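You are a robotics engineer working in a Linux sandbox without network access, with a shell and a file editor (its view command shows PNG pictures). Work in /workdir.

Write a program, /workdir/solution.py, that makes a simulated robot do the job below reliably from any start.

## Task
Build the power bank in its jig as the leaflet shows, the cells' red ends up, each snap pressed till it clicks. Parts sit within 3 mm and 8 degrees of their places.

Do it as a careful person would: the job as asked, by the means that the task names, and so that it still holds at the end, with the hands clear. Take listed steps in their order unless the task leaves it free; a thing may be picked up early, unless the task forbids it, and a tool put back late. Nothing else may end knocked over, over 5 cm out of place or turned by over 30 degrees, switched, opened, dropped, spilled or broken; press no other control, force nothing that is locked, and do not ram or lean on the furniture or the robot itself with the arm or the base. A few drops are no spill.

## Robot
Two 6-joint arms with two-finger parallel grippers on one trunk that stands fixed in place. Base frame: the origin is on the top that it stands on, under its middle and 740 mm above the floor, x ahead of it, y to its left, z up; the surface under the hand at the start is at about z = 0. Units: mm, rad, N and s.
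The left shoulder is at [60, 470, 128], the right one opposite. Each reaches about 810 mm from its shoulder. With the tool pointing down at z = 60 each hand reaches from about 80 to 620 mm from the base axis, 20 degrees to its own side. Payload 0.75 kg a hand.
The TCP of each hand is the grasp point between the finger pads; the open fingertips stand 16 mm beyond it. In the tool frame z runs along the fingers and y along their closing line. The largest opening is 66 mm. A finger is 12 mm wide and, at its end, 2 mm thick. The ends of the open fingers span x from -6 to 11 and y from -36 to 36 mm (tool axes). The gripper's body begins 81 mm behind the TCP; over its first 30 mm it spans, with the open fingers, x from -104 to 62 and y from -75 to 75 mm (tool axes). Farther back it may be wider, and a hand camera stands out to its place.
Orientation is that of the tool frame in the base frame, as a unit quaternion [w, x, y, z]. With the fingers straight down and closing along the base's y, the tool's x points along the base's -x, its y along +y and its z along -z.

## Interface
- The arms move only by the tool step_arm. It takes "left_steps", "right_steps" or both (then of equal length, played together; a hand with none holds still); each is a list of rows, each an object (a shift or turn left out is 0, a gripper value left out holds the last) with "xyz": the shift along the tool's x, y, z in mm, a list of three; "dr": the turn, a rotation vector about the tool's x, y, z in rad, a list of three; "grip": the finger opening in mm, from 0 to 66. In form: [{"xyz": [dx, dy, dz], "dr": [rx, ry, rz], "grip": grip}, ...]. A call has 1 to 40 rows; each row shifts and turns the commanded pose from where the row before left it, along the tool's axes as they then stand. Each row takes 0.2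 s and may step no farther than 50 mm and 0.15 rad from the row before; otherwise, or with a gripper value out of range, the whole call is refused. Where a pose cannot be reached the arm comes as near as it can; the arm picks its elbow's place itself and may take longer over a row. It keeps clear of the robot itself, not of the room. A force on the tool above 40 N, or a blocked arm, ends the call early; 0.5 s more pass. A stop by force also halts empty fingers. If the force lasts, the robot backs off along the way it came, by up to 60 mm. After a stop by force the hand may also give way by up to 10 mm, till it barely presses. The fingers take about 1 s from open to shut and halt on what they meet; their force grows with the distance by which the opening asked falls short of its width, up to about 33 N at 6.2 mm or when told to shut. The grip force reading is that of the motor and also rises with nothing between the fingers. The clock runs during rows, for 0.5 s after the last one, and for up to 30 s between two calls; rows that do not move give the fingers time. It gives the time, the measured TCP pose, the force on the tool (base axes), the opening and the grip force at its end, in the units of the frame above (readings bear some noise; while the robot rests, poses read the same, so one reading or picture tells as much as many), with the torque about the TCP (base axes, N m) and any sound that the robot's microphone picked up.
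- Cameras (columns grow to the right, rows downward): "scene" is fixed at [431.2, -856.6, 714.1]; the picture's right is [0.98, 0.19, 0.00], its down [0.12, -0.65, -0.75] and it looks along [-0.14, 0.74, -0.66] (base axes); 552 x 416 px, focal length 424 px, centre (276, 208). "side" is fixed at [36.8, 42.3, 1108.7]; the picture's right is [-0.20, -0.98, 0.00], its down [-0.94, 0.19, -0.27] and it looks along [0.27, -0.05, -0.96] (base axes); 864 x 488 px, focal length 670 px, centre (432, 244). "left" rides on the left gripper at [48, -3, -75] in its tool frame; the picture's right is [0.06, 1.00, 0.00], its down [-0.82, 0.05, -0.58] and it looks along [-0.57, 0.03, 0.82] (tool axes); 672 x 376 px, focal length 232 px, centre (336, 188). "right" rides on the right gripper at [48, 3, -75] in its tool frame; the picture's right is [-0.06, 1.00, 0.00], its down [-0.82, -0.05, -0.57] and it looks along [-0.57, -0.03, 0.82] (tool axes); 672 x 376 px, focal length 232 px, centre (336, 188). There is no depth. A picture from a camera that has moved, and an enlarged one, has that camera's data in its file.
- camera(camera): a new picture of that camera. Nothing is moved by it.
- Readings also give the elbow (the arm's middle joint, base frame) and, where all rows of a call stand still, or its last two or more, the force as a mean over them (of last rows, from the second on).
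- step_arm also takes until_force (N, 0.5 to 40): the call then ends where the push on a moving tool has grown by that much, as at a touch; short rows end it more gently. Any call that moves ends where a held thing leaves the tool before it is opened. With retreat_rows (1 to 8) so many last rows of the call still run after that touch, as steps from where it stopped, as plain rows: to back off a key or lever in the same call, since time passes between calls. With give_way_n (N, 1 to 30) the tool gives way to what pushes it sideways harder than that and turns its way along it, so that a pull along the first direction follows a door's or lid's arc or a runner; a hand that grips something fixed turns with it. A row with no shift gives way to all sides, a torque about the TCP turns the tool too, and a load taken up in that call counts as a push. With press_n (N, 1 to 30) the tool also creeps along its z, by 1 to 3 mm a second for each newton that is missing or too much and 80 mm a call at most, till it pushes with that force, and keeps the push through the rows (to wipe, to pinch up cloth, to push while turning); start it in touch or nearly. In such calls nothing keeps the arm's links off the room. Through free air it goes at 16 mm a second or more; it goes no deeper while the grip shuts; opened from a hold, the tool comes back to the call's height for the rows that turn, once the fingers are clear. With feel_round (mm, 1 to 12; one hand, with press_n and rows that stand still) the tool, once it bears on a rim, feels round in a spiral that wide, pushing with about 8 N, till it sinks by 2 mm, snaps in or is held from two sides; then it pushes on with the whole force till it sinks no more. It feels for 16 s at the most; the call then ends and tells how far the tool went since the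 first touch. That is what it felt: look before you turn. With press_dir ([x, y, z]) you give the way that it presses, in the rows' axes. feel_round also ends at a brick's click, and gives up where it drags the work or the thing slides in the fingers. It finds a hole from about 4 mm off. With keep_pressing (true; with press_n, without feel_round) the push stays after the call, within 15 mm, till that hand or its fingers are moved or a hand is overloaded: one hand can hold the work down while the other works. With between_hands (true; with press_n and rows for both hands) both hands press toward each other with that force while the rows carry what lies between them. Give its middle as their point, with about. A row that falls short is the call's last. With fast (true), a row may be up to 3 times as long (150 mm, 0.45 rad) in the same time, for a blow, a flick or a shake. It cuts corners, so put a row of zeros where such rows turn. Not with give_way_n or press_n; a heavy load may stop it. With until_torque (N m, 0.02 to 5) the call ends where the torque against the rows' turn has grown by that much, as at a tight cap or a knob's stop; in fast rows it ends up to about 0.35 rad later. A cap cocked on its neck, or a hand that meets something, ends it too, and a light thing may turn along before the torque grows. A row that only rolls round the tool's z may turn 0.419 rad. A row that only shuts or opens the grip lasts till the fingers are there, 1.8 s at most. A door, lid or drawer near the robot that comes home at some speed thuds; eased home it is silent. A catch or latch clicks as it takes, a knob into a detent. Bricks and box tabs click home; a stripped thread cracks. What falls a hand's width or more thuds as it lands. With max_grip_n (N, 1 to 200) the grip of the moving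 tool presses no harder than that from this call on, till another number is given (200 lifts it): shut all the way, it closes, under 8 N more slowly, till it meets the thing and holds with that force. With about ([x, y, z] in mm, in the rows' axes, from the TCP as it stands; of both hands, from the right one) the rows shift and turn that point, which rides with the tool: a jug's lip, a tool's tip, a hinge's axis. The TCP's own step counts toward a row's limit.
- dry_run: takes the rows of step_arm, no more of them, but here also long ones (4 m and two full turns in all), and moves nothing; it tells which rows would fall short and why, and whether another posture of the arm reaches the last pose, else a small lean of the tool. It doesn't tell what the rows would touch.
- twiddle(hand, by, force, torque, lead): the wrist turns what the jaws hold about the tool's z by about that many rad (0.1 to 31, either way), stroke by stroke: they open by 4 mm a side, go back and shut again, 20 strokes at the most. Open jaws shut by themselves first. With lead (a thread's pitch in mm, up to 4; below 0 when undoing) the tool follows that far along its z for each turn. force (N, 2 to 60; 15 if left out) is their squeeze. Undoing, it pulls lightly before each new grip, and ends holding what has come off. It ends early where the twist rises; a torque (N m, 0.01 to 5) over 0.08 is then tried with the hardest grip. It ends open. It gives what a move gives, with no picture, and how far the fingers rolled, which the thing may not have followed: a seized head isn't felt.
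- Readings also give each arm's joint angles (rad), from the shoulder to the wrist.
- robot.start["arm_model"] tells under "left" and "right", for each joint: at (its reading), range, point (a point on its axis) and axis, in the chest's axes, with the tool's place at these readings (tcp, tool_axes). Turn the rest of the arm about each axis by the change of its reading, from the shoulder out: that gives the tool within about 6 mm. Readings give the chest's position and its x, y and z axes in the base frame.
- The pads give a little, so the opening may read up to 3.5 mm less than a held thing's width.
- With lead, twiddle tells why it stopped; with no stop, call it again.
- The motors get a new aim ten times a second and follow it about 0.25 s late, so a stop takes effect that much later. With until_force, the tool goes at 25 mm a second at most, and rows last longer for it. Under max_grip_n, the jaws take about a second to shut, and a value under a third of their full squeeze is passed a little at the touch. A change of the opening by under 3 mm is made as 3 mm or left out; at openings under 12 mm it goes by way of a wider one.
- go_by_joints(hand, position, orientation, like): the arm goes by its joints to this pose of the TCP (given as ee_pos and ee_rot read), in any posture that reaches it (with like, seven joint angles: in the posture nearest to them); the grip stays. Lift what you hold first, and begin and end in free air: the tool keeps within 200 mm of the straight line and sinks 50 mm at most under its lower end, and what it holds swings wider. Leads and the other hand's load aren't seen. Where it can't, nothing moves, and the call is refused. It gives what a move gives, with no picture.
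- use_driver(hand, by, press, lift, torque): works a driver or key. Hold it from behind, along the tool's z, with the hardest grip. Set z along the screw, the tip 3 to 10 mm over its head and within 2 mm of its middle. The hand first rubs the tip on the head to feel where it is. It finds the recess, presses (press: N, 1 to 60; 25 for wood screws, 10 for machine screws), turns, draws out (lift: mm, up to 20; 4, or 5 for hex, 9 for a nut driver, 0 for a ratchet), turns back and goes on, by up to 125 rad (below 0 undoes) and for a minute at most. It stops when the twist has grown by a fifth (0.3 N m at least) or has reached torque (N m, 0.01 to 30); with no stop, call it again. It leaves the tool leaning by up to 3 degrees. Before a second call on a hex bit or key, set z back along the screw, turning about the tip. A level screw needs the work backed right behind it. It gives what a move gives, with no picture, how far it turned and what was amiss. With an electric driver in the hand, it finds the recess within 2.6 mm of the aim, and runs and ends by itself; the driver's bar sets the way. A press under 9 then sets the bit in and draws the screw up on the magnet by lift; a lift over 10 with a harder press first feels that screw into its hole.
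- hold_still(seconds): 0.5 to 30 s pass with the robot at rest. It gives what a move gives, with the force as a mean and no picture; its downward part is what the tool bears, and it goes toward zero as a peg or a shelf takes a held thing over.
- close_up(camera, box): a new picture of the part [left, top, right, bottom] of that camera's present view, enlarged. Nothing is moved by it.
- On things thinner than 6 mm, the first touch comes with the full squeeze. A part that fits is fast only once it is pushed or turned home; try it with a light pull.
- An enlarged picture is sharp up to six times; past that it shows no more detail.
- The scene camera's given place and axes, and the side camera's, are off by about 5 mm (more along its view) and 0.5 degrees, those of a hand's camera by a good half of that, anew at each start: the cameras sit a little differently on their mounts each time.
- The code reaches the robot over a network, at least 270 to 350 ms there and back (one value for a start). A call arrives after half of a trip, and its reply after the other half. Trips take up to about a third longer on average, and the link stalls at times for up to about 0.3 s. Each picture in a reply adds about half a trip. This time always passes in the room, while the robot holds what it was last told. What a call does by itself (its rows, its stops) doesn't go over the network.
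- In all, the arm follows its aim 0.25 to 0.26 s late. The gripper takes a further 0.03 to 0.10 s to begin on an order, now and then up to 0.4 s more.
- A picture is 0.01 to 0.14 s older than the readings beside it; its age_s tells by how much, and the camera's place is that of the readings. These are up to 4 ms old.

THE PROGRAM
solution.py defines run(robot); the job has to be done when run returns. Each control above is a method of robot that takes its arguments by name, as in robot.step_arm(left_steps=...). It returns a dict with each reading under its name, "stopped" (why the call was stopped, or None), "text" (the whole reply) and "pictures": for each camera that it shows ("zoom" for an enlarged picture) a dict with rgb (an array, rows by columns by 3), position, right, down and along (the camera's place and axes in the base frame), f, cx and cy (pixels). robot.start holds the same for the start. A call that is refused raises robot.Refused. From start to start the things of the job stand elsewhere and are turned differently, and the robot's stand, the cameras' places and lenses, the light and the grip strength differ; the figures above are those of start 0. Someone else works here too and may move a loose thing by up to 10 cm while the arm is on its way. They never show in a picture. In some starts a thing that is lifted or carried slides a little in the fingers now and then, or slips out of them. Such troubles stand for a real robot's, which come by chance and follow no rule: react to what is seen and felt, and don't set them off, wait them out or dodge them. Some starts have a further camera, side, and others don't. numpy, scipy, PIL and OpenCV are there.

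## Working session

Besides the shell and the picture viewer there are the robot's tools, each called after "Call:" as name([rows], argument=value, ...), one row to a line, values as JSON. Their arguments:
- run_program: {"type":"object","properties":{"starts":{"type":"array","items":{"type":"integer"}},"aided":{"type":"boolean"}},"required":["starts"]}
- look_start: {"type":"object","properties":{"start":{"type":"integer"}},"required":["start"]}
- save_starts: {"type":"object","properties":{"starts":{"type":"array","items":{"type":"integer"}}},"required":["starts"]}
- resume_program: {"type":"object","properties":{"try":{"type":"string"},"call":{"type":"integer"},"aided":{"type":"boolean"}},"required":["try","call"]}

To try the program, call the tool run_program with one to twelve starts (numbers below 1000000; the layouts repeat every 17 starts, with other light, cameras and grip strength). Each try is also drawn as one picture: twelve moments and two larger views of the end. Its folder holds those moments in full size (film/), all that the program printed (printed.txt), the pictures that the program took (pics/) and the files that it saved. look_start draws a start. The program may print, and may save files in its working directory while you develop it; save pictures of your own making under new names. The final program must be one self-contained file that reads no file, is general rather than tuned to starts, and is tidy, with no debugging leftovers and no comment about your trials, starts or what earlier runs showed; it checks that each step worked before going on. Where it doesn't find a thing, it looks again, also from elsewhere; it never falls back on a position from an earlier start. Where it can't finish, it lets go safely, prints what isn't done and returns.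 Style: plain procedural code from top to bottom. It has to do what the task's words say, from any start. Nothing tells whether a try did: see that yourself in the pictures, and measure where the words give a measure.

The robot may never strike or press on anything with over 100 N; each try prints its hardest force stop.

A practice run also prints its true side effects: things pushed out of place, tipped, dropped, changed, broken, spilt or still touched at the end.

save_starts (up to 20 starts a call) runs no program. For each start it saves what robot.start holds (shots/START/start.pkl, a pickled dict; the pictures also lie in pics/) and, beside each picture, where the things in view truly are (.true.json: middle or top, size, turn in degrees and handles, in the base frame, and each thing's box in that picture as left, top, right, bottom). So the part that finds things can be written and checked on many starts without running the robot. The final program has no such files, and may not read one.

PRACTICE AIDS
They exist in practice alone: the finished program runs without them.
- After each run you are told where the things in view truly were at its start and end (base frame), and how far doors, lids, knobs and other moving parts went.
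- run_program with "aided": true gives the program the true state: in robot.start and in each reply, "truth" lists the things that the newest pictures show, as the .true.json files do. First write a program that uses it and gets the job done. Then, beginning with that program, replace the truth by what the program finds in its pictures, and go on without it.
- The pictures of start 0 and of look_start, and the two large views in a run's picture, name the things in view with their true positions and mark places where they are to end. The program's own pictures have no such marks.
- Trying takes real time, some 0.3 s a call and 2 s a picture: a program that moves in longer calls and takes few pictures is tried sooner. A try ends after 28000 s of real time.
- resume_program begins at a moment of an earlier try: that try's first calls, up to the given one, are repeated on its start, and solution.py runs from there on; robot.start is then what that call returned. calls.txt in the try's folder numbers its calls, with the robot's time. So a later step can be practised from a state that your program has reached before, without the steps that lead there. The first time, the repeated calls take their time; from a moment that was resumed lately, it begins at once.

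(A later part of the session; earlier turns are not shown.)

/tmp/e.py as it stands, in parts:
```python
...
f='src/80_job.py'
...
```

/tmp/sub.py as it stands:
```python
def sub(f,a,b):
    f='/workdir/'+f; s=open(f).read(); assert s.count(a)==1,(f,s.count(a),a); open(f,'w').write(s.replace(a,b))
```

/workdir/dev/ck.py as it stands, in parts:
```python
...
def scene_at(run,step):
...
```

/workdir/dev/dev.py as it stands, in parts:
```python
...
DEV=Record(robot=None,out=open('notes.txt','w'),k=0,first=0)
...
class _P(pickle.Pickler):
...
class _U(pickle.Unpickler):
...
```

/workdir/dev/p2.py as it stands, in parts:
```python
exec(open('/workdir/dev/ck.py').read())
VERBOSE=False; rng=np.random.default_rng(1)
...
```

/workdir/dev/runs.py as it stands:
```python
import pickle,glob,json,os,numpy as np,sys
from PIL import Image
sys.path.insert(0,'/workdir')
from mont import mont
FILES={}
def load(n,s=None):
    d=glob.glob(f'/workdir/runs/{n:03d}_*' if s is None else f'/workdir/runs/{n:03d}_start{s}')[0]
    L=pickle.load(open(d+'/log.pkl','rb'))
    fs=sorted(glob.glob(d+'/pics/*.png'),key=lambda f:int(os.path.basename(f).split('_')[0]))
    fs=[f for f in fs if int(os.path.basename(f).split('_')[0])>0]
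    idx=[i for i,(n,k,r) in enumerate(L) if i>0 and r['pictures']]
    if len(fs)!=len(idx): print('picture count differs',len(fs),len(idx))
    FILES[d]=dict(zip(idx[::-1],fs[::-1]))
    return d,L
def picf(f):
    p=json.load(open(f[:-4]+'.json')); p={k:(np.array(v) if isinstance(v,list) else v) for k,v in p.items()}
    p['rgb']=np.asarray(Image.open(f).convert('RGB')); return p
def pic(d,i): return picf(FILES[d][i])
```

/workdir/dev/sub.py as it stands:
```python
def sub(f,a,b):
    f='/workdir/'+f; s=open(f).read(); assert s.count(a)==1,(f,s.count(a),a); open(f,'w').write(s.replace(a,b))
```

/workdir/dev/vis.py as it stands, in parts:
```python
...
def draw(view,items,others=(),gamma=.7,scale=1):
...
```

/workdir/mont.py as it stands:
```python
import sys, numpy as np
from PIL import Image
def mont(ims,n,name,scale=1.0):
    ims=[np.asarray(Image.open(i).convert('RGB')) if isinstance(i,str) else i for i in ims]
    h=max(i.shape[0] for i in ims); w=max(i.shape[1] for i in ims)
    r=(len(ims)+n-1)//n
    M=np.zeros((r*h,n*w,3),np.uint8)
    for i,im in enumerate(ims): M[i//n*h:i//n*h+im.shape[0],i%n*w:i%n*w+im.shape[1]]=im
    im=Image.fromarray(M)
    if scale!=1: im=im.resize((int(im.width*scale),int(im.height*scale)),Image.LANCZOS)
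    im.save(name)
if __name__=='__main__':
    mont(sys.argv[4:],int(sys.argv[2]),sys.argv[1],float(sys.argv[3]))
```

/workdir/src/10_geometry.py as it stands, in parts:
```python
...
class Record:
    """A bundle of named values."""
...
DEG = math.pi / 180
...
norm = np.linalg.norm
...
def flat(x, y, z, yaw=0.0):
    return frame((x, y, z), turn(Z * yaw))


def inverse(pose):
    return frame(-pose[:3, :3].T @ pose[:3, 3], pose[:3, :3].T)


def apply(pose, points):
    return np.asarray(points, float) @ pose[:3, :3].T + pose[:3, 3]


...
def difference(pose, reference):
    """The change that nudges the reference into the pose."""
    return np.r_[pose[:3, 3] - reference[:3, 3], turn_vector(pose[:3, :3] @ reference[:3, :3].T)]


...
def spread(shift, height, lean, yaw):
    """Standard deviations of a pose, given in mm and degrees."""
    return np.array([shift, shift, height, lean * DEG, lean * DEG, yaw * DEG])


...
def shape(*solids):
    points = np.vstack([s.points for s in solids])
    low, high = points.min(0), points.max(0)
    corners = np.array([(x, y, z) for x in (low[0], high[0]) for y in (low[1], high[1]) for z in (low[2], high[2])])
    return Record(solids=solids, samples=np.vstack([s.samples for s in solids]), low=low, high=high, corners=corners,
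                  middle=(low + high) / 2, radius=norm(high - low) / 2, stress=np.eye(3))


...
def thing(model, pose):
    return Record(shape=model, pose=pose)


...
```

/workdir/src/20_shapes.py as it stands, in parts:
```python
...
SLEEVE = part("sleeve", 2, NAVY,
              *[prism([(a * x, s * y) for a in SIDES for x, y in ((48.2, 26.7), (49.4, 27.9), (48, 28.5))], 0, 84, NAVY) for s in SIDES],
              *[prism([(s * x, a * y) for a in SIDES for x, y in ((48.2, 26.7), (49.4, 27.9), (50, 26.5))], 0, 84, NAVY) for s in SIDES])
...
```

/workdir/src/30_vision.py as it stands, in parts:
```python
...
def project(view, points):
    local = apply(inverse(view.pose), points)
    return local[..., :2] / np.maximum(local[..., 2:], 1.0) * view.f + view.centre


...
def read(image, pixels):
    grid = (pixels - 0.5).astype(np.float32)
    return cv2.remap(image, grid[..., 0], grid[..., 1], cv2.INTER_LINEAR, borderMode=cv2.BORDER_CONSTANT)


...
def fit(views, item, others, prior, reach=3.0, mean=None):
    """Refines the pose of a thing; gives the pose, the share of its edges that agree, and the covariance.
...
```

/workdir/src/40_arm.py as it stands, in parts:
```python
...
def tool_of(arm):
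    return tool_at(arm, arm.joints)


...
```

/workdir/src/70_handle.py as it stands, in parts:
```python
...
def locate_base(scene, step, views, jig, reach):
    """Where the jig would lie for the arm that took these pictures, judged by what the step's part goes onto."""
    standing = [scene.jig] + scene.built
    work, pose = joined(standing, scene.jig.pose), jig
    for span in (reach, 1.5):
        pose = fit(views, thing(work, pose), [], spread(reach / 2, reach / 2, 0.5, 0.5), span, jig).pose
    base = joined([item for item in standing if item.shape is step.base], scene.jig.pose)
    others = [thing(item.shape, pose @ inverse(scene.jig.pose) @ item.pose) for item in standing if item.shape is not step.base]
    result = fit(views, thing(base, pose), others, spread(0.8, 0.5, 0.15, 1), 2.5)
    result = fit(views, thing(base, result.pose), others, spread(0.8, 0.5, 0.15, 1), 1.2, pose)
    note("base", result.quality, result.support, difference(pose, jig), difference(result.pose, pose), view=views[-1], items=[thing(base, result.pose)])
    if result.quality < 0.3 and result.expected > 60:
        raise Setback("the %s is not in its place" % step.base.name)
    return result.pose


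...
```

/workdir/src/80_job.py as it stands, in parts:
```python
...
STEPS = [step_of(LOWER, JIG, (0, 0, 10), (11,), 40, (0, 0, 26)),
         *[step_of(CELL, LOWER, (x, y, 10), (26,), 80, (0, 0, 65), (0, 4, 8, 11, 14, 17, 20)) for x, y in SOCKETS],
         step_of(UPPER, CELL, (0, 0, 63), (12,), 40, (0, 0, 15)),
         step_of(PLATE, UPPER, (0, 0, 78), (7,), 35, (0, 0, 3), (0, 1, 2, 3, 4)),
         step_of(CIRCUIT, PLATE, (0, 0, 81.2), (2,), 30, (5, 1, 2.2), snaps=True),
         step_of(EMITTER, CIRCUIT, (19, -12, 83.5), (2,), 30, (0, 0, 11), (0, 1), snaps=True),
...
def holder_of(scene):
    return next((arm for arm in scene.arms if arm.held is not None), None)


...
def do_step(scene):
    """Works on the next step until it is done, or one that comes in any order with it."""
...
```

```bash
cd /workdir && python3 mont.py view/a.png 2 0.9 runs/028_start97/v/{157,169,188,203}.jpg; cat dev/aim.py | head -30; cat dev/cap.py | head -30
```

```text
import sys,pickle,glob,re,numpy as np,collections
from scipy.spatial.transform import Rotation as R
np.set_printoptions(precision=1,suppress=True,linewidth=200)
N={'lower':('lower',None,(0,0)),'upper':('upper','lower',(0,0)),'contact':('contact','upper',(0,0)),'charging':('charging','contact',(0,0)),'torch':('torch','charging',(19,-12)),'charge':('charge d','charging',(13,7)),'sleeve':('blue','lower',(0,0)),'top':('top cap','blue',(0,0))}
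E=collections.defaultdict(list); tries=collections.defaultdict(list)
for d in sorted(sum([glob.glob('/workdir/runs/%s_*'%b) for b in sys.argv[1:]],[])):
    L=pickle.load(open(d+'/log.pkl','rb')); T=[];cur={}
    for _,_,r in L:
        cur={**cur,**{t['name']:t for t in r.get('truth') or []}}; T.append(cur)
    part=None;n=0
    for l in open(d+'/notes.txt'):
        w=l.split()
        if len(w)>2 and w[1]=='plan': part=w[2]; hand='left' if ' left ' in l else 'right'
        if len(w)>2 and w[1]=='over':
            n+=1
            if part in N and N[part][1]:
                i=int(w[0]); a,b=[[t for k,t in T[i].items() if k.startswith(x)][0] for x in N[part][:2]]
                ox,oy=N[part][2]; e=np.array(a['centre'][:2])-b['centre'][:2]-np.array([oy,-ox]); miss=np.array([float(x) for x in re.findall(r'-?\d+\.\d*',l)[:2]])
                r=[r for _,_,r in L[:i+1] if hand+'_ee_rot' in r][-1]; q=r[hand+'_ee_rot']; M=R.from_quat(q[1:]+q[:1]).as_matrix(); x=M[:2,0]/np.linalg.norm(M[:2,0])
                if n==1: E[part].append([(e-miss)@x,(e-miss)@[-x[1],x[0]]])
        if len(w)>2 and w[1] in('down','SETBACK') and n: tries[part].append(n); n=0
    del L
for p,t in tries.items():
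    e=np.array(E[p]); print(p,np.bincount(t)[1:],*(('mean',e.mean(0),'sd',e.std(0),'x:',np.sort(e[:,0])[[0,1,-2,-1]]) if len(e) else ()))
import sys,pickle,glob,re,numpy as np
for d in sorted(sum([glob.glob('/workdir/runs/%s*'%b) for b in sys.argv[1:]],[])):
    L=pickle.load(open(d+'/log.pkl','rb')); T=[];cur={}
    for _,_,r in L:
        cur={**cur,**{t['name']:t for t in r.get('truth') or []}}; T.append(cur)
    part=None;o=[]
    for l in open(d+'/notes.txt'):
        w=l.split()
        if len(w)>2 and w[1]=='plan': part=w[2]
        if part=='top' and w[1]=='over':
            i=int(w[0])+1; a,b=T[i]['top cap'],T[i]['blue sleeve']
            o.append('[%d %d %d y%d/%d t%d f%d]'%(*np.subtract(a['centre'],b['centre']),a['yaw']+90,(b['yaw']+180)%180-90,a['tilt'],a['foot_top_z'][0]))
    print(d[-2:],*o); del L
```

View /workdir/view/a.png

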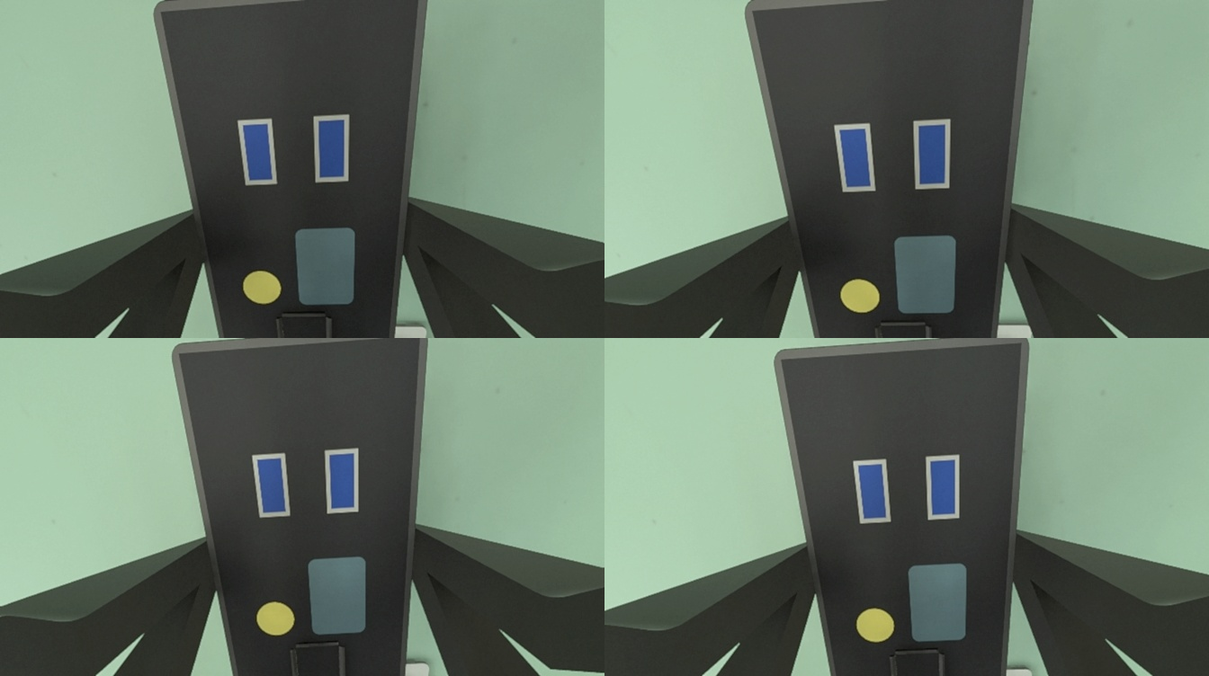

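```bash
cd /workdir && export OPENBLAS_NUM_THREADS=1; python3 dev/aim.py 027 028; python3 dev/cap.py 028; grep -A12 "plan sleeve.*seat" runs/028_start101/notes.txt | grep -c . ; awk '$1>=540 && $1<=730' runs/028_start101/notes.txt | grep "plan\|sunk\|SETB\|base" | cut -c1-110
```

```text
lower [23  1]
cell [192]
upper [24] mean [0.1 0.1] sd [0.6 0.5] x: [-0.7 -0.7  0.9  1.5]
contact [24] mean [ 0.1 -0.1] sd [0.6 0.4] x: [-0.9 -0.7  0.9  1.2]
charging [19  4  2] mean [-0.  -0.1] sd [0.7 0.5] x: [-1.8 -1.1  1.   1.2]
torch [19  2  2] mean [-0.2  0.2] sd [0.6 0.5] x: [-1.2 -1.   0.9  1. ]
charge [20  2] mean [-0. -0.] sd [0.4 0.6] x: [-0.9 -0.9  0.5  0.7]
sleeve [ 0 18  3  0  1  3] mean [ 0.5 -0.6] sd [0.7 0.6] x: [-0.8 -0.4  1.7  2.2]
top [17  2  1  0  5] mean [-0.1 -0. ] sd [0.7 0.5] x: [-1.2 -1.   1.3  1.4]
red [22  2]
00 [0 -1 48 y0/0 t0 f98]
01 [0 1 45 y1/1 t0 f95]
02 [0 0 48 y0/0 t0 f98]
91 [1 0 50 y-1/0 t0 f100] [1 0 50 y-1/0 t0 f100] [0 0 45 y0/0 t1 f95]
92 [0 0 48 y0/0 t0 f98]
93 [0 1 48 y1/0 t0 f98]
94 [0 0 46 y0/0 t0 f96]
95 [0 2 49 y0/0 t1 f99] [0 1 48 y0/0 t1 f98]
96 [0 2 49 y0/0 t0 f99] [-1 0 46 y0/0 t1 f95]
97 [1 3 50 y1/0 t0 f100] [1 2 50 y0/0 t1 f100] [1 2 50 y1/0 t1 f100] [1 2 50 y0/0 t1 f100] [1 2 50 y0/0 t1 f100] [0 0 48 y1/0 t1 f98] [0 0 48 y1/0 t1 f98] [1 0 50 y1/0 t1 f100] [0 0 48 y0/0 t1 f98] [0 0 48 y1/0 t1 f98] [1 2 50 y1/0 t0 f100] [1 1 50 y1/0 t0 f100] [0 1 50 y2/0 t0 f100] [1 1 49 y0/0 t1 f99] [1 1 50 y1/0 t0 f100] [0 0 45 y1/0 t1 f95]
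98 [0 0 46 y1/0 t0 f96]
99 [0 0 48 y1/0 t0 f98]
53
542 plan sleeve right 16.22 seat [33] 0 72
550 base 0.77 50.89 [ 0.6 -2.   0.4  0.1  0.5  0. ] [ 0.  -0.   0.4 -0.  -0.  -0.4] #148
554 base 0.74 56.00 [ 0.1 -0.1 -0.4 -0.1  0.   0.2] [ 0.  -0.   0.3 -0.  -0.1 -0. ] #150
563 sunk [-0.6  1.  -1. ] [0.2, 1.8, 2.6] None
564 sunk more [-2.  -0.5 -5.6] [-4.0, -7.2, -1.7] None
568 base 0.73 77.65 [-0.1  0.1 -0.1  0.1  0.1 -0. ] [-0.1  0.6  0.4 -0.  -0.1  0.4] #152
573 sunk [-0.1  0.7 -1.1] [-1.4, -1.7, 1.8] None
574 sunk more [-0.2  0.8 -1.2] [-2.0, -4.2, 4.2] None
578 base 0.72 77.17 [ 0.1 -0.6 -0.5  0.   0.  -0.1] [-0.1  1.   0.5 -0.  -0.1  0.2] #154
580 sunk [ 0.8 -0.4 -1.2] [-1.2, -5.0, 2.3] None
581 sunk more [ 0.9 -0.3 -1.2] [-0.8, -3.4, 4.0] None
585 base 0.66 73.34 [ 0.  -0.3 -0.1  0.5 -0.1  0.1] [ 0.  -0.   0.1  0.  -0.  -0.2] #156
587 sunk [ 0.2 -0.  -0.9] [-1.2, -3.3, 1.4] None
588 sunk more [ 0.4  0.5 -1.1] [-0.8, -3.3, 4.3] None
592 base 0.70 78.26 [-0.   0.5  0.   0.3  0.1  0. ] [ 0.   0.   0.   0.  -0.1  0.1] #158
594 sunk [-0.2 -0.1 -0.8] [-3.6, -6.5, 5.3] None
595 sunk more [ 0.2  0.4 -1. ] [-2.1, -2.7, 4.2] None
599 base 0.72 76.62 [ 0.  -0.6 -0.4 -0.5  0.1 -0. ] [-0.  -0.2  0.3 -0.  -0.1 -0.1] #160
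600 sunk [ 0.1  1.  -0.9] [-1.0, -3.6, 4.4] None
601 sunk more [ 0.1  0.9 -0.8] [-0.7, -4.5, 4.4] None
602 SETBACK the sleeve does not go in
603 plan sleeve right 16.30 seat [33] 0 79
611 base 0.86 57.41 [ 0.9 -1.5  0.6  0.  -0.7  0.3] [ 0.1 -0.  -0.5 -0.  -0.  -0.5] #162
615 base 0.81 63.04 [-0.   0.3  0.4  0.2 -0.   0.4] [ 0.1  0.  -0.4 -0.  -0.  -0.4] #164
618 sunk [ 0.6  0.5 -3.5] [-2.8, -6.4, -1.7] None
622 base 0.79 93.62 [-0.1 -0.1  0.4 -0.   0.   0.3] [ 0.1  0.1 -0.2 -0.   0.  -0.4] #166
624 sunk [ 0.2  0.1 -1. ] [-2.9, -7.3, 3.6] None
625 sunk more [ 0.5  0.5 -1. ] [-3.9, -8.1, 3.4] None
629 base 0.76 90.21 [-0.1 -0.5  0.4 -0.1  0.   0.2] [ 0.1  0.2 -0.3 -0.   0.  -0.3] #168
631 sunk [ 0.2  0.4 -1.1] [-2.1, -3.0, 4.9] None
632 sunk more [ 0.6  0.6 -1.2] [-1.9, -3.2, 3.9] None
636 base 0.76 87.51 [-0.   0.1  0.3  0.1 -0.1  0.4] [ 0.   0.3 -0.3 -0.   0.  -0.4] #170
641 sunk [ 0.6  0.8 -0.8] [-2.8, -4.0, 3.8] None
642 sunk more [ 0.7  0.3 -1.4] [-2.5, -4.5, 4.3] None
646 base 0.75 86.33 [-0.  -0.3  0.2 -0.  -0.1  0.5] [ 0.   0.1 -0.4  0.   0.  -0.5] #172
653 sunk [ 0.8  0.3 -0.6] [-1.7, -1.8, 4.2] None
654 sunk more [ 1.   0.4 -0.7] [-4.4, -8.1, 2.3] None
658 base 0.79 86.13 [-0.1  0.2  0.4  0.1  0.1  0.3] [ 0.1  0.2 -0.3 -0.   0.  -0.3] #174
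659 sunk [ 0.  -0.1 -1. ] [-2.7, -6.8, 5.2] None
660 sunk more [-0.1 -0.4 -0.9] [-4.1, -7.6, 4.9] None
661 SETBACK the sleeve does not go in
662 plan sleeve right 34.05 [ 100. -160.    0.] [33] 0 86
672 plan sleeve right 19.30 seat [34, 34] 0 86
683 plan sleeve right 16.22 seat [33] 0 86
691 base 0.86 61.63 [ 0.9 -1.4  0.7 -0.  -0.7  0.3] [ 0.2 -0.   0.3 -0.   0.  -0.5] #181
695 base 0.86 73.69 [-0.1 -0.3 -0.2 -0.  -0.   0.3] [ 0.1 -0.  -0.2 -0.  -0.  -0.3] #183
699 sunk [-0.2  1.2 -5.1] [-2.3, -5.2, -0.7] None
703 base 0.76 88.20 [-0.   0.3  0.2  0.1 -0.   0.4] [ 0.1 -0.1  0.2 -0.  -0.  -0.5] #185
708 sunk [ 0.5  1.  -2. ] [0.2, -1.0, 3.2] None
716 base 0.90 47.17 [-0.2 -0.2 -0.3  0.1 -0.   0. ] [ 0.4  0.1 -0.1  0.   0.  -0.2] #186
```

```bash
cd /workdir && cat > dev/gate.py <<'E'
import sys,pickle,glob,re,numpy as np
for d in sorted(sum([glob.glob('/workdir/runs/%s*'%b) for b in sys.argv[2:]],[])):
    L=pickle.load(open(d+'/log.pkl','rb')); T=[];cur={}
    for _,_,r in L:
        cur={**cur,**{t['name']:t for t in r.get('truth') or []}}; T.append(cur)
    part=None;o=[]
    for l in open(d+'/notes.txt'):
        w=l.split()
        if len(w)>2 and w[1]=='plan': part=w[2]
        if part==sys.argv[1] and w[1:3] in (['sunk','more'],['sunk','hard']):
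            i=int(w[0]); a,b=(T[i]['top cap'],T[i]['blue sleeve']) if part=='top' else (T[i]['blue sleeve'],T[i]['lower cell spacer'])
            z=[float(x) for x in re.findall(r'-?\d+\.\d*',l)][2]
            if (z>-2 or w[2]=='hard') and (part=='top' or a['foot_top_z'][0]<30): o.append('%s%.1f(%d,%d y%d t%d f%d)'%('H'*(w[2]=='hard'),z,*np.subtract(a['centre'],b['centre'])[:2],(a['yaw']-b['yaw']+90)%180-90,a['tilt'],a['foot_top_z'][0]))
    if o: print(d[-3:],*o)
    del L
E
python3 dev/gate.py sleeve 026 027 028; echo; python3 dev/gate.py top 026 027 028
```

```text
t65 0.1(-1,0 y0 t2 f21)
t73 -1.6(0,-1 y-1 t1 f21)
100 -1.9(-3,0 y-1 t1 f20)
101 -1.2(0,1 y1 t1 f21) -1.2(0,-1 y1 t1 f21) -1.1(-1,-1 y3 t1 f20) -1.0(-1,-1 y1 t1 f20) -0.8(0,-1 y2 t1 f20) -1.0(-1,0 y2 t0 f21) -1.2(-1,0 y2 t0 f21) -1.4(-1,0 y2 t0 f20) -0.7(0,0 y1 t0 f21) -0.9(-1,-1 y2 t0 f21)
102 -1.5(-1,1 y0 t1 f21)
t94 -1.8(0,1 y0 t1 f20) -0.8(-1,-1 y0 t1 f21) -1.1(0,0 y1 t1 f21) -0.4(1,-1 y-1 t0 f22) -1.8(-1,-2 y0 t0 f21)
t96 -0.9(-1,1 y0 t2 f21)

t64 -1.9(-1,-1 y0 t2 f96)
t65 -1.8(2,-2 y0 t0 f100)
t72 -0.5(0,2 y0 t0 f99)
t73 -0.7(1,3 y0 t0 f100) -1.4(1,1 y-1 t1 f99) -0.7(0,2 y0 t0 f99) -0.6(-1,2 y0 t1 f99)
t78 -1.2(2,-1 y0 t0 f100)
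t82 -1.2(-1,1 y-1 t0 f99) -1.2(-1,0 y0 t0 f99) -1.1(-1,-1 y-1 t1 f99) -1.1(-1,0 y0 t0 f100)
t83 0.1(1,0 y1 t0 f100) 0.3(1,-1 y1 t1 f99) -0.2(1,0 y1 t1 f99) -0.0(1,0 y1 t1 f99)
t91 0.2(1,0 y-1 t0 f100) -0.0(1,0 y-1 t0 f100)
t95 -0.4(0,2 y0 t1 f99)
t96 -0.4(0,2 y0 t1 f99)
t97 0.0(1,3 y1 t0 f100) -0.1(1,2 y0 t1 f100) 0.4(1,2 y1 t1 f100) 0.2(1,2 y0 t1 f100) -0.2(1,3 y0 t1 f99) -1.9(0,0 y1 t1 f97) -1.8(0,0 y1 t1 f97) 0.3(1,0 y1 t1 f100) -1.8(0,0 y0 t1 f98) -1.7(0,0 y1 t1 f97) -0.3(1,2 y1 t0 f100) 0.4(1,1 y1 t0 f100) 0.4(0,1 y2 t0 f100) -1.0(1,1 y0 t1 f98) 0.3(1,1 y1 t0 f100)
```

```bash
cd /workdir && cat dev/rp.py dev/ck.py; cat dev/aim2.py | head -30
```

```text
# replays a run's survey up to the search for parts, and caches scene and views: rp.py run...
import os; os.chdir('/tmp')
exec(open('/workdir/dev/vis.py').read())
exec(open('/workdir/dev/dev.py').read())
def note(*a,**k): pass
class Done(Exception): pass
class Fake:
    Refused=KeyError
    def __init__(s,run):
        b,n=run.split('_start'); s.d,s.L=load(int(b),int(n)); s.L=s.L[:110]; s.i=0; s.start=dict(s.L[0][2])
        s.start['pictures']={k:picf(glob.glob(s.d+'/pics/000_%s.png'%k)[0]) for k in('left','right')} if glob.glob(s.d+'/pics/000_left.png') else s.start['pictures']
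    def __getattr__(s,n):
        def f(**kw):
            s.i+=1; m,k,r=s.L[s.i]
            assert m==n,(s.i,m,n)
            return {**r,'pictures':{'zoom':pic(s.d,s.i)}} if n=='close_up' else r
        return f
def cache(run):
    global find_parts
    DEV.robot=Fake(run); scene=make_scene(DEV.robot); keep=find_parts
    def stop(scene,views,model):
        cur={}
        for _,_,r in DEV.robot.L[:DEV.robot.i]:
            if r.get('truth') and len(r['truth'])>len(cur): cur=r['truth']
        for v in views: v.rgb=cv2.imencode('.png',v.rgb)[1]
        _P(open('/workdir/cache/%s.pkl'%run,'wb')).dump((scene,views,cur)); raise Done
    find_parts=stop
    try: survey(scene)
    except Done: print(run,'ok',end='; ',flush=True)
    except AssertionError as e: print(run,'diverged',e)
    find_parts=keep
def cached(run):
    DEV.robot=Record(); scene,views,truth=_U(open('/workdir/cache/%s.pkl'%run,'rb')).load()
    for v in views: v.rgb=cv2.imdecode(v.rgb,1)
    return scene,views,truth
if __name__=='__main__' and sys.argv[0].endswith('rp.py'):
    for run in sys.argv[1:]: cache(run)
# exec this: scene_at('025_start53', step) loads a checkpoint offline
import os; os.chdir('/tmp')
exec(open('/workdir/dev/vis.py').read())
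exec(open('/workdir/dev/dev.py').read())
import re
def note(*a,**k):
    if VERBOSE: print(*[_fmt(x) for x in a])
VERBOSE=True
def scene_at(run,step):
    d=glob.glob('/workdir/runs/%s*'%run)[0]
    m=[re.match(r'(\d+) === checkpoint step (\d+) call (\d+) t ([\d.]+)',l) for l in open(d+'/notes.txt')]
    m=[x for x in m if x and int(x[2])==step][0]; n=int(m[3])
    L=pickle.load(open(d+'/log.pkl','rb')); r=[r for _,_,r in L[:n+1] if 'left_ee_pos' in r][-1]; del L
    DEV.robot=Record()
    scene,k,_=_U(open('/workdir/ck/%s.pkl'%_key(r),'rb')).load(); scene.steps=[STEPS[k] for k in scene.todo]
    return scene
import sys,pickle,glob,re,numpy as np
from scipy.spatial.transform import Rotation as R
np.set_printoptions(precision=1,suppress=True,linewidth=200)
key,A,B=sys.argv[1:4]
for d in sorted(sum([glob.glob('/workdir/runs/%s_*'%b) for b in sys.argv[4:]],[])):
    L=pickle.load(open(d+'/log.pkl','rb')); T=[];cur={}
    for _,_,r in L:
        cur={**cur,**{t['name']:t for t in r.get('truth') or []}}; T.append(cur)
    rel=lambda i:np.subtract(*[[t['centre'] for k,t in T[i].items() if k.startswith(x)][0] for x in (A,B)])
    part=None;n=0;hs=np.zeros(3)
    for l in open(d+'/notes.txt'):
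        w=l.split()
        if len(w)>2 and w[1]=='plan': part=w[2]; hand='left' if ' left ' in l else 'right'
        if len(w)>2 and w[1]=='over' and part==key and not n:
            n=1; i=int(w[0]); miss=np.array([float(x) for x in re.findall(r'-?\d+\.\d*',l)[:3]])
            r=[r for _,_,r in L[:i+1] if hand+'_ee_rot' in r][-1]; q=r[hand+'_ee_rot']; M=R.from_quat(q[1:]+q[:1]).as_matrix()
            e=rel(i)-miss-rel(-1); print(d[-2:],e,'tool',e@M,'x dir',M[:,0],'final',rel(-1))
    del L
```

```bash
cd /workdir && cat dev/vis.py | head -30; cat > dev/lb.py <<'E'
# lb.py step run... : replays a step and caches the arguments of locate_base
exec(open('/workdir/dev/ck.py').read())
VERBOSE=False
class Done(Exception): pass
class Fake:
    Refused=KeyError
    def __getattr__(s,n):
        if n.startswith('__'): raise AttributeError(n)
        def f(**kw):
            s.i+=1; m,k,r=s.L[s.i]
            if m!=n: raise Done
            return {**r,'pictures':{'zoom':pic(s.d,s.i)}} if n=='close_up' else r
        return f
def grab(run,k):
    global locate_base
    scene=scene_at(run,k); b,n=run.split('_start'); F=Fake(); F.d,F.L=load(int(b),int(n))
    F.i=[int(l.split()[0]) for l in open(F.d+'/notes.txt') if '=== checkpoint step %d '%k in l][0]
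    for a in scene.arms: a.robot=F
    DEV.robot=F; keep=locate_base; out=[]
    def hook(scene,step,views,jig,reach):
        res=keep(scene,step,views,jig,reach); h=holder_of(scene)
        if h:
            cur={}
            for _,_,r in F.L[:F.i+1]: cur.update({t['name']:t for t in r.get('truth') or []})
            out.append(dict(i=F.i,views=[Record(**{**vars(v),'rgb':cv2.imencode('.png',v.rgb)[1],'arm':None}) for v in views],jig=jig,reach=reach,res=res,held=tool_of(h)@h.in_hand,truth=cur))
        return res
    locate_base=hook
    try: do_step(scene)
    except Done: print('(diverged)',end='')
    except Setback as e: print('(%s)'%e,end='')
    locate_base=keep
    s0=scene_at(run,k); DEV.robot=F
    _P(open('/workdir/cache/lb%d_%s.pkl'%(k,run),'wb')).dump((Record(jig=s0.jig,built=s0.built),out)); print(run,len(out),end='; ',flush=True)
for run in sys.argv[2:]:
    try: grab(run,int(sys.argv[1]))
    except Exception as e: print(run,repr(e))
E
export OPENBLAS_NUM_THREADS=1; R=$(ls runs | grep "^028"); (python3 dev/lb.py 15 $R > /tmp/a.txt 2>&1 &  python3 dev/lb.py 14 $R >/tmp/b.txt 2>&1; wait); cat /tmp/a.txt /tmp/b.txt
```

```text
import sys,glob; sys.path.insert(0,'/workdir/dev')
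from runs import *
import base
for _f in sorted(glob.glob('/workdir/src/*.py')): exec(compile(open(_f).read(),_f,'exec'))
np.set_printoptions(precision=2,suppress=True,linewidth=200)
def V(p,pose=None): return make_view(p,base.campose(p) if pose is None else pose,np.ones(3))
def draw(view,items,others=(),gamma=.7,scale=1):
    view=Record(**{**vars(view),'rgb':view.rgb.astype(np.float32),'slopes':{}})
    im=(255*(view.rgb/255)**gamma).astype(np.uint8)
    if scale!=1: im=cv2.resize(im,None,fx=scale,fy=scale,interpolation=cv2.INTER_CUBIC)
    for it in items:
        e=expected_edges(view,it,[o for o in list(items)+list(others) if o is not it],most=1500)
        if e is None: continue
        sp=max(2.5,.6/pixel_size(view,it))
        off,cl=match_edges(view,e,it.pose,sp)
        for u,o,c in zip(project(view,apply(it.pose,e.points)),off,cl):
            cv2.circle(im,(int((u[0]*scale-.5)*8),int((u[1]*scale-.5)*8)),6,(0,255,255) if c>.2 and abs(o)<.6*sp else (255,0,255),-1,8,3)
    return im
def geom(model,obs,iters=4,reach=1.5,fixed=()):
    """obs: list of (view,pose,others). Fits each solid's bounding box."""
    obs=[(Record(**{**vars(v),'rgb':v.rgb.astype(np.float32),'slopes':{}}),p,o) for v,p,o in obs]
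    S=list(model.solids); n=len(S); poses=[o[1] for o in obs]
    box0=np.array([np.r_[s.points.min(0),s.points.max(0)] for s in S]); box=box0.copy()
    for it in range(iters):
        cur=[]
        for s,b0,b in zip(S,box0,box):
            lo,hi=b[:3],np.maximum(b[3:],b[:3]+.04)
            if b0[5]-b0[2]<.2: lo=lo.copy(); lo[2]=hi[2]-(b0[5]-b0[2])
            cur.append(solid(lo+(s.points-b0[:3])/(b0[3:]-b0[:3])*(hi-lo),s.colour,1.0))
        m=shape(*cur); sid=np.concatenate([[i]*len(s.samples) for i,s in enumerate(cur)])
028_start100 2; 028_start101 2; 028_start102 2; 028_start91 4; 028_start92 2; 028_start93 2; 028_start94 2; 028_start95 3; 028_start96 3; 028_start97 20; 028_start98 2; 028_start99 2; 028_start100 4; 028_start101 17; 028_start102 4; 028_start91 3; 028_start92 3; 028_start93 3; 028_start94 13; 028_start95 3; 028_start96 4; 028_start97 3; 028_start98 3; 028_start99 3; 
```

```bash
cd /workdir && cat > dev/lb2.py <<'E'
exec(open('/workdir/dev/ck.py').read())
VERBOSE=False; DEV.robot=Record()
def got(k,run):
    scene,out=_U(open('/workdir/cache/lb%d_%s.pkl'%(k,run),'rb')).load()
    for o in out:
        for v in o['views']:
            if v.rgb.ndim<3: v.rgb=cv2.imdecode(v.rgb,1)
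    return scene,out
E
cat > /tmp/t.py <<'E'
exec(open('/workdir/dev/lb2.py').read())
scene,out=got(15,'028_start97'); o=out[0]; print([x['i'] for x in out if x['reach']==5])
tiles=[]
for o in [x for x in out if x['reach']==5][:2]:
    base_=thing(SLEEVE,o['res']@flat(0,0,16)); others=[thing(i.shape,o['res']@inverse(scene.jig.pose)@i.pose) for i in scene.built+[scene.jig] if i.shape is not SLEEVE]
    row=[]
    for v in o['views'][:2]:
        im=draw(v,[base_],others,scale=2); u=project(v,apply(base_.pose,(0,0,70)))*2
        x0=int(np.clip(u[0]-330,0,im.shape[1]-660)); y0=int(np.clip(u[1]-240,0,im.shape[0]-480)); row.append(im[y0:y0+480,x0:x0+660])
    tiles.append(np.hstack(row))
cv2.imwrite('/workdir/view/a.png',np.vstack(tiles)[...,::-1])
E
OPENBLAS_NUM_THREADS=1 python3 /tmp/t.py
```

```text
[614, 664, 735, 814]
```

View /workdir/view/a.png

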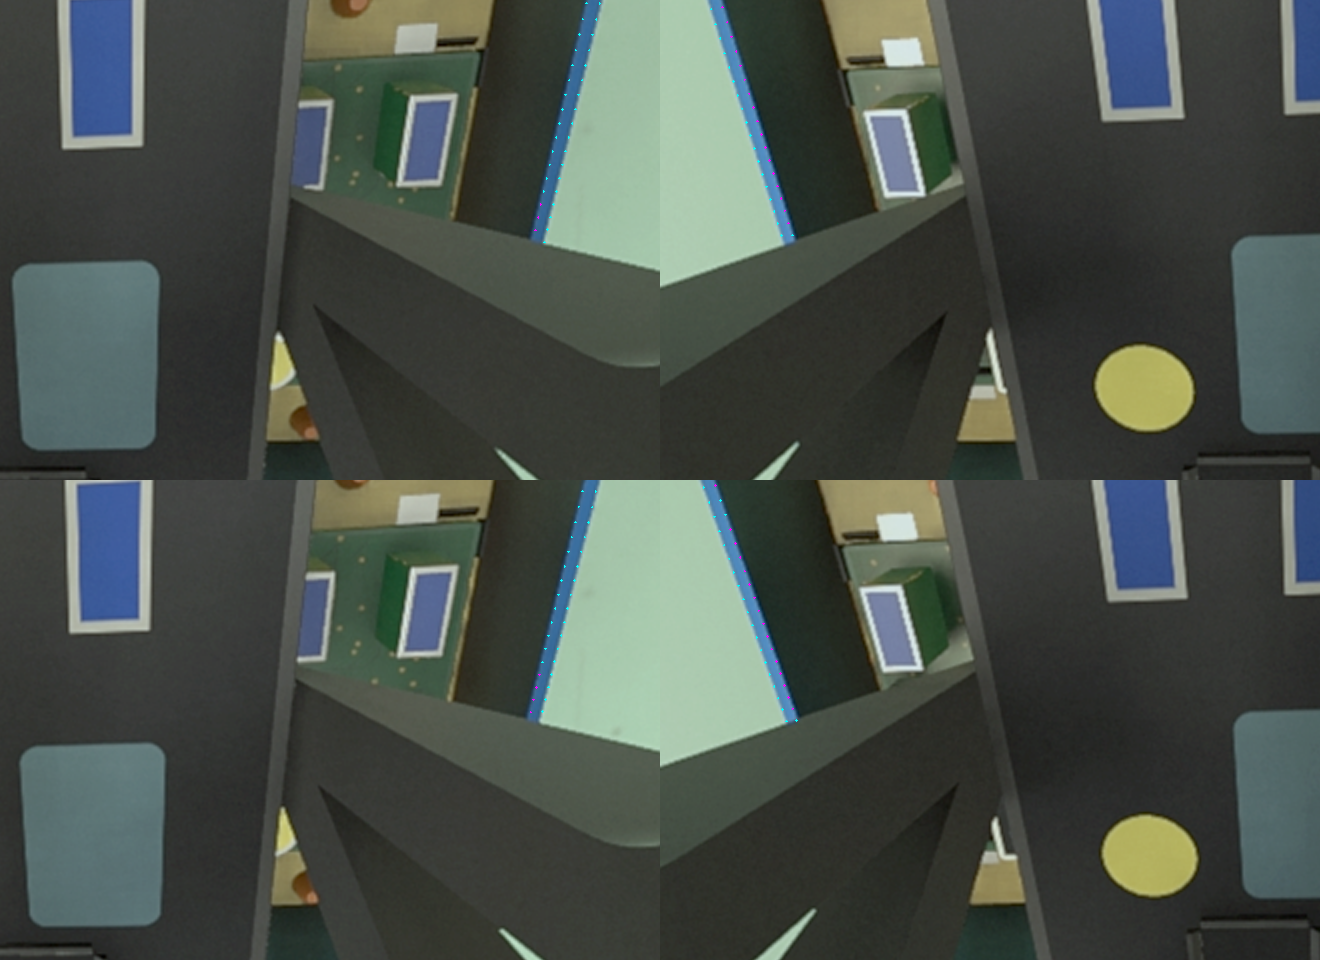

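```bash
cd /workdir && cat > /tmp/t.py <<'E'
exec(open('/workdir/dev/lb2.py').read())
scene,out=got(15,'028_start97')
tiles=[]
for o in [x for x in out if x['reach']==5][:2]:
    base_=thing(SLEEVE,o['res']@flat(0,0,16)); others=[thing(i.shape,o['res']@inverse(scene.jig.pose)@i.pose) for i in scene.built+[scene.jig] if i.shape is not SLEEVE]
    row=[]
    for v in o['views'][:2]:
        im=draw(v,[base_],others,scale=2); u=project(v,apply(base_.pose,(0,0,70)))*2
        x0=int(np.clip(u[0]-330,0,im.shape[1]-660)); row.append(im[:400,x0:x0+660])
    tiles.append(np.hstack(row))
cv2.imwrite('/workdir/view/a.png',np.vstack(tiles)[...,::-1])
E
OPENBLAS_NUM_THREADS=1 python3 /tmp/t.py
```

```text
(no output)
```

View /workdir/view/a.png

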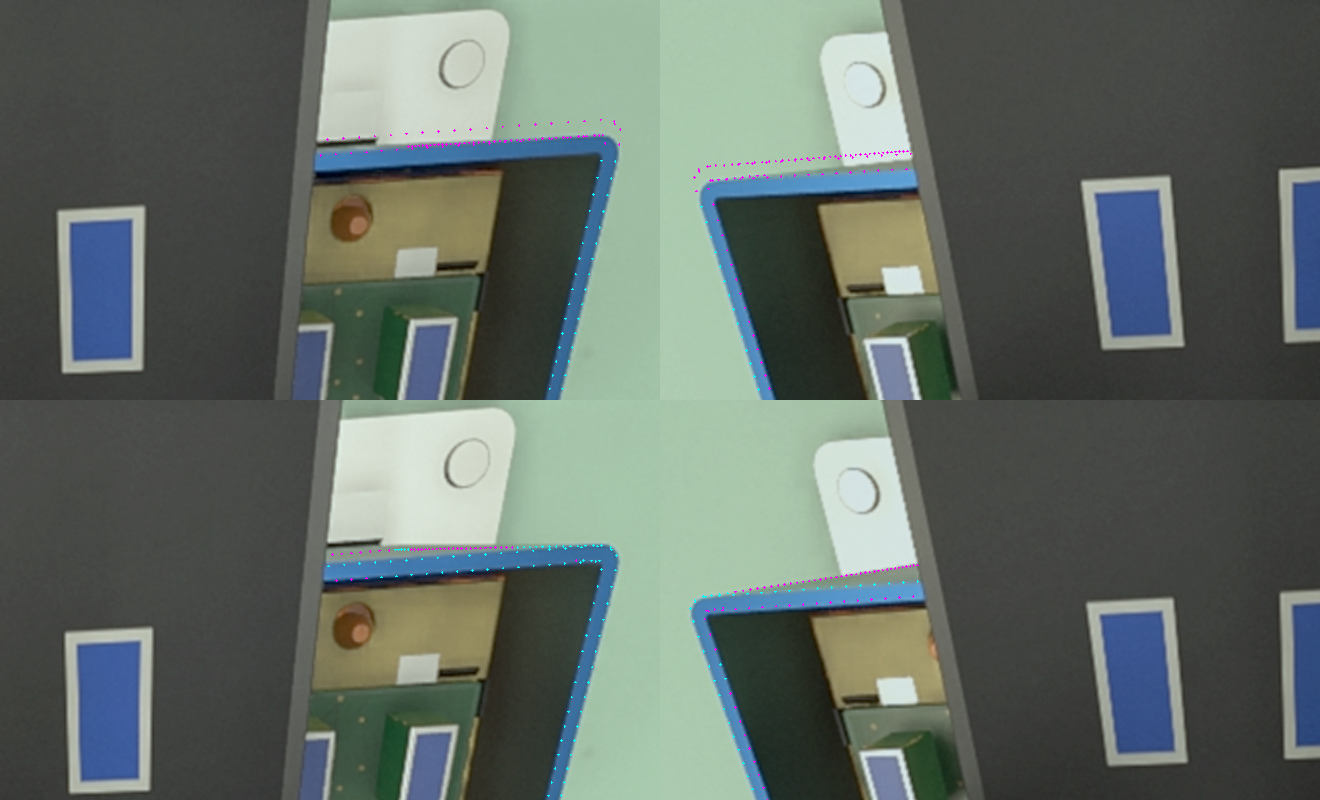

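```bash
cd /workdir && python3 - <<'E'
exec(open('dev/sub.py').read())
sub('src/70_handle.py','''    result = fit(views, thing(base, pose), others, spread(0.8, 0.5, 0.15, 1), 2.5)
    result = fit(views, thing(base, result.pose), others, spread(0.8, 0.5, 0.15, 1), 1.2, pose)
''','''    doubt, result = spread(0.8, 0.5, 0.15, 1), None
    for x, y, span in ((0, 0, 2.5), (2, 0, 1.2), (-2, 0, 1.2), (0, 1.5, 1.2), (0, -1.5, 1.2)):
        start = fit(views, thing(base, pose @ flat(x, y, 0)), others, doubt, span).pose
        found = fit(views, thing(base, start), others, doubt, 1.2, pose)
        if result is None or found.quality > result.quality + 0.05 and found.support > result.support:
            result = found
        if result.quality > 0.85 or result.expected < 30:
            break
''')
E
cat > /tmp/t.py <<'E'
exec(open('/workdir/dev/lb2.py').read())
import time
def note(*a,**k): global Q; Q=a[1:3]
k=int(sys.argv[1]); step=STEPS[k]
for f in sorted(glob.glob('/workdir/cache/lb%d_%s*'%(k,sys.argv[2]))):
    run=f.split('lb%d_'%k)[1][:-4]; scene,out=got(k,run); s=run[-3:]
    for o in out:
        t=time.process_time(); p=locate_base(scene,step,o['views'],o['jig'],o['reach']); d=difference(p,o['res'])
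        s+=' q%.2f/%d'%Q+('' if norm(d[:3])<.15 else '[%.1f %.1f %.1f y%.1f]'%(*d[:3],d[5]/DEG))
    print(s,'%.1fs'%(time.process_time()-t))
E
export OPENBLAS_NUM_THREADS=1; (python3 /tmp/t.py 15 028 > /tmp/a.txt 2>&1 & python3 /tmp/t.py 14 028 > /tmp/b.txt 2>&1; wait); cat /tmp/a.txt; echo; cat /tmp/b.txt
```

```text
100 q0.98/91 q0.98/91 0.7s
101 q0.92/175 q0.92/174 0.7s
102 q0.85/182 q0.76/193 1.9s
t91 q0.93/193 q0.94/191 q0.91/194 q0.94/191 0.7s
t92 q0.91/109 q0.91/109 0.7s
t93 q0.72/134 q0.72/133 1.6s
t94 q0.93/179 q0.91/190 0.7s
t95 q0.67/133 q0.67/135 q0.68/136 1.6s
t96 q0.61/124 q0.61/124 q0.61/124 1.6s
t97 q0.85/117[0.0 -1.6 -0.1 y0.0] q0.84/117[0.1 -1.6 -0.1 y0.1] q0.85/117[0.0 -1.6 -0.1 y0.0] q0.85/117[0.0 -1.6 -0.1 y0.0] q0.84/115[0.1 -1.6 -0.1 y0.1] q0.66/89[0.5 -1.6 0.7 y0.0] q0.75/105 q0.79/108 q0.80/109 q0.80/109 q0.80/108 q0.80/109 q0.74/91[0.5 -1.9 0.9 y-0.2] q0.86/100[-0.1 -2.1 0.1 y-0.4] q0.90/121[-0.2 -2.1 0.1 y-0.4] q0.81/110[0.7 -2.1 1.5 y-0.5] q0.81/107[0.7 -2.1 1.5 y-0.5] q0.81/108[0.7 -2.1 1.5 y-0.5] q0.86/123 q0.89/131 0.7s
t98 q0.88/156 q0.88/154 0.7s
t99 q0.93/157 q0.93/156 0.7s

100 q0.89/92 q0.85/89 q0.86/87 q0.87/88 0.9s
101 q0.77/50 q0.74/55 q0.73/77 q0.72/77 q0.66/73 q0.70/78 q0.72/76 q0.86/57 q0.81/63 q0.79/93 q0.76/90 q0.76/87 q0.75/86 q0.79/86 q0.86/61 q0.86/73 q0.76/88 2.2s
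102 q0.78/158 q0.83/183 q0.78/152 q0.79/162 2.2s
t91 q0.85/99 q0.85/97 q0.85/97 0.8s
t92 q0.77/120 q0.79/131 q0.75/124 2.3s
t93 q0.87/147 q0.86/151 q0.83/144 2.2s
t94 q0.88/103 q0.88/102 q0.83/92 q0.84/99 q0.86/95 q0.83/95 q0.84/94 q0.85/98 q0.89/93 q0.86/100 q0.81/95 q0.85/97 q0.86/97 0.9s
t95 q0.78/110 q0.77/111 q0.77/106 2.5s
t96 q0.90/146 q0.86/141 q0.86/136 q0.88/138 0.9s
t97 q0.84/134 q0.85/130 q0.87/135 0.9s
t98 q0.81/128 q0.78/137 q0.77/118 2.4s
t99 q0.75/156 q0.71/169 q0.72/159 2.3s
```

```bash
cd /workdir && cat > /tmp/t2.py <<'E'
exec(open('/workdir/dev/lb2.py').read())
tiles=[]
for run in sys.argv[1:]:
    scene,out=got(15,run); o=out[0]; p=locate_base(scene,STEPS[15],o['views'],o['jig'],o['reach'])
    base_=thing(SLEEVE,p@flat(0,0,16)); others=[thing(i.shape,p@inverse(scene.jig.pose)@i.pose) for i in scene.built+[scene.jig] if i.shape is not SLEEVE]
    row=[]
    for v in o['views'][:2]:
        im=draw(v,[base_],others,scale=2); u=project(v,apply(base_.pose,(0,0,70)))*2
        x0=int(np.clip(u[0]-330,0,im.shape[1]-660)); row.append(im[:400,x0:x0+660])
    tiles.append(np.hstack(row))
cv2.imwrite('/workdir/view/a.png',np.vstack(tiles)[...,::-1])
E
OPENBLAS_NUM_THREADS=1 python3 /tmp/t2.py 028_start95 028_start96 028_start93
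```

```text
(no output)
```

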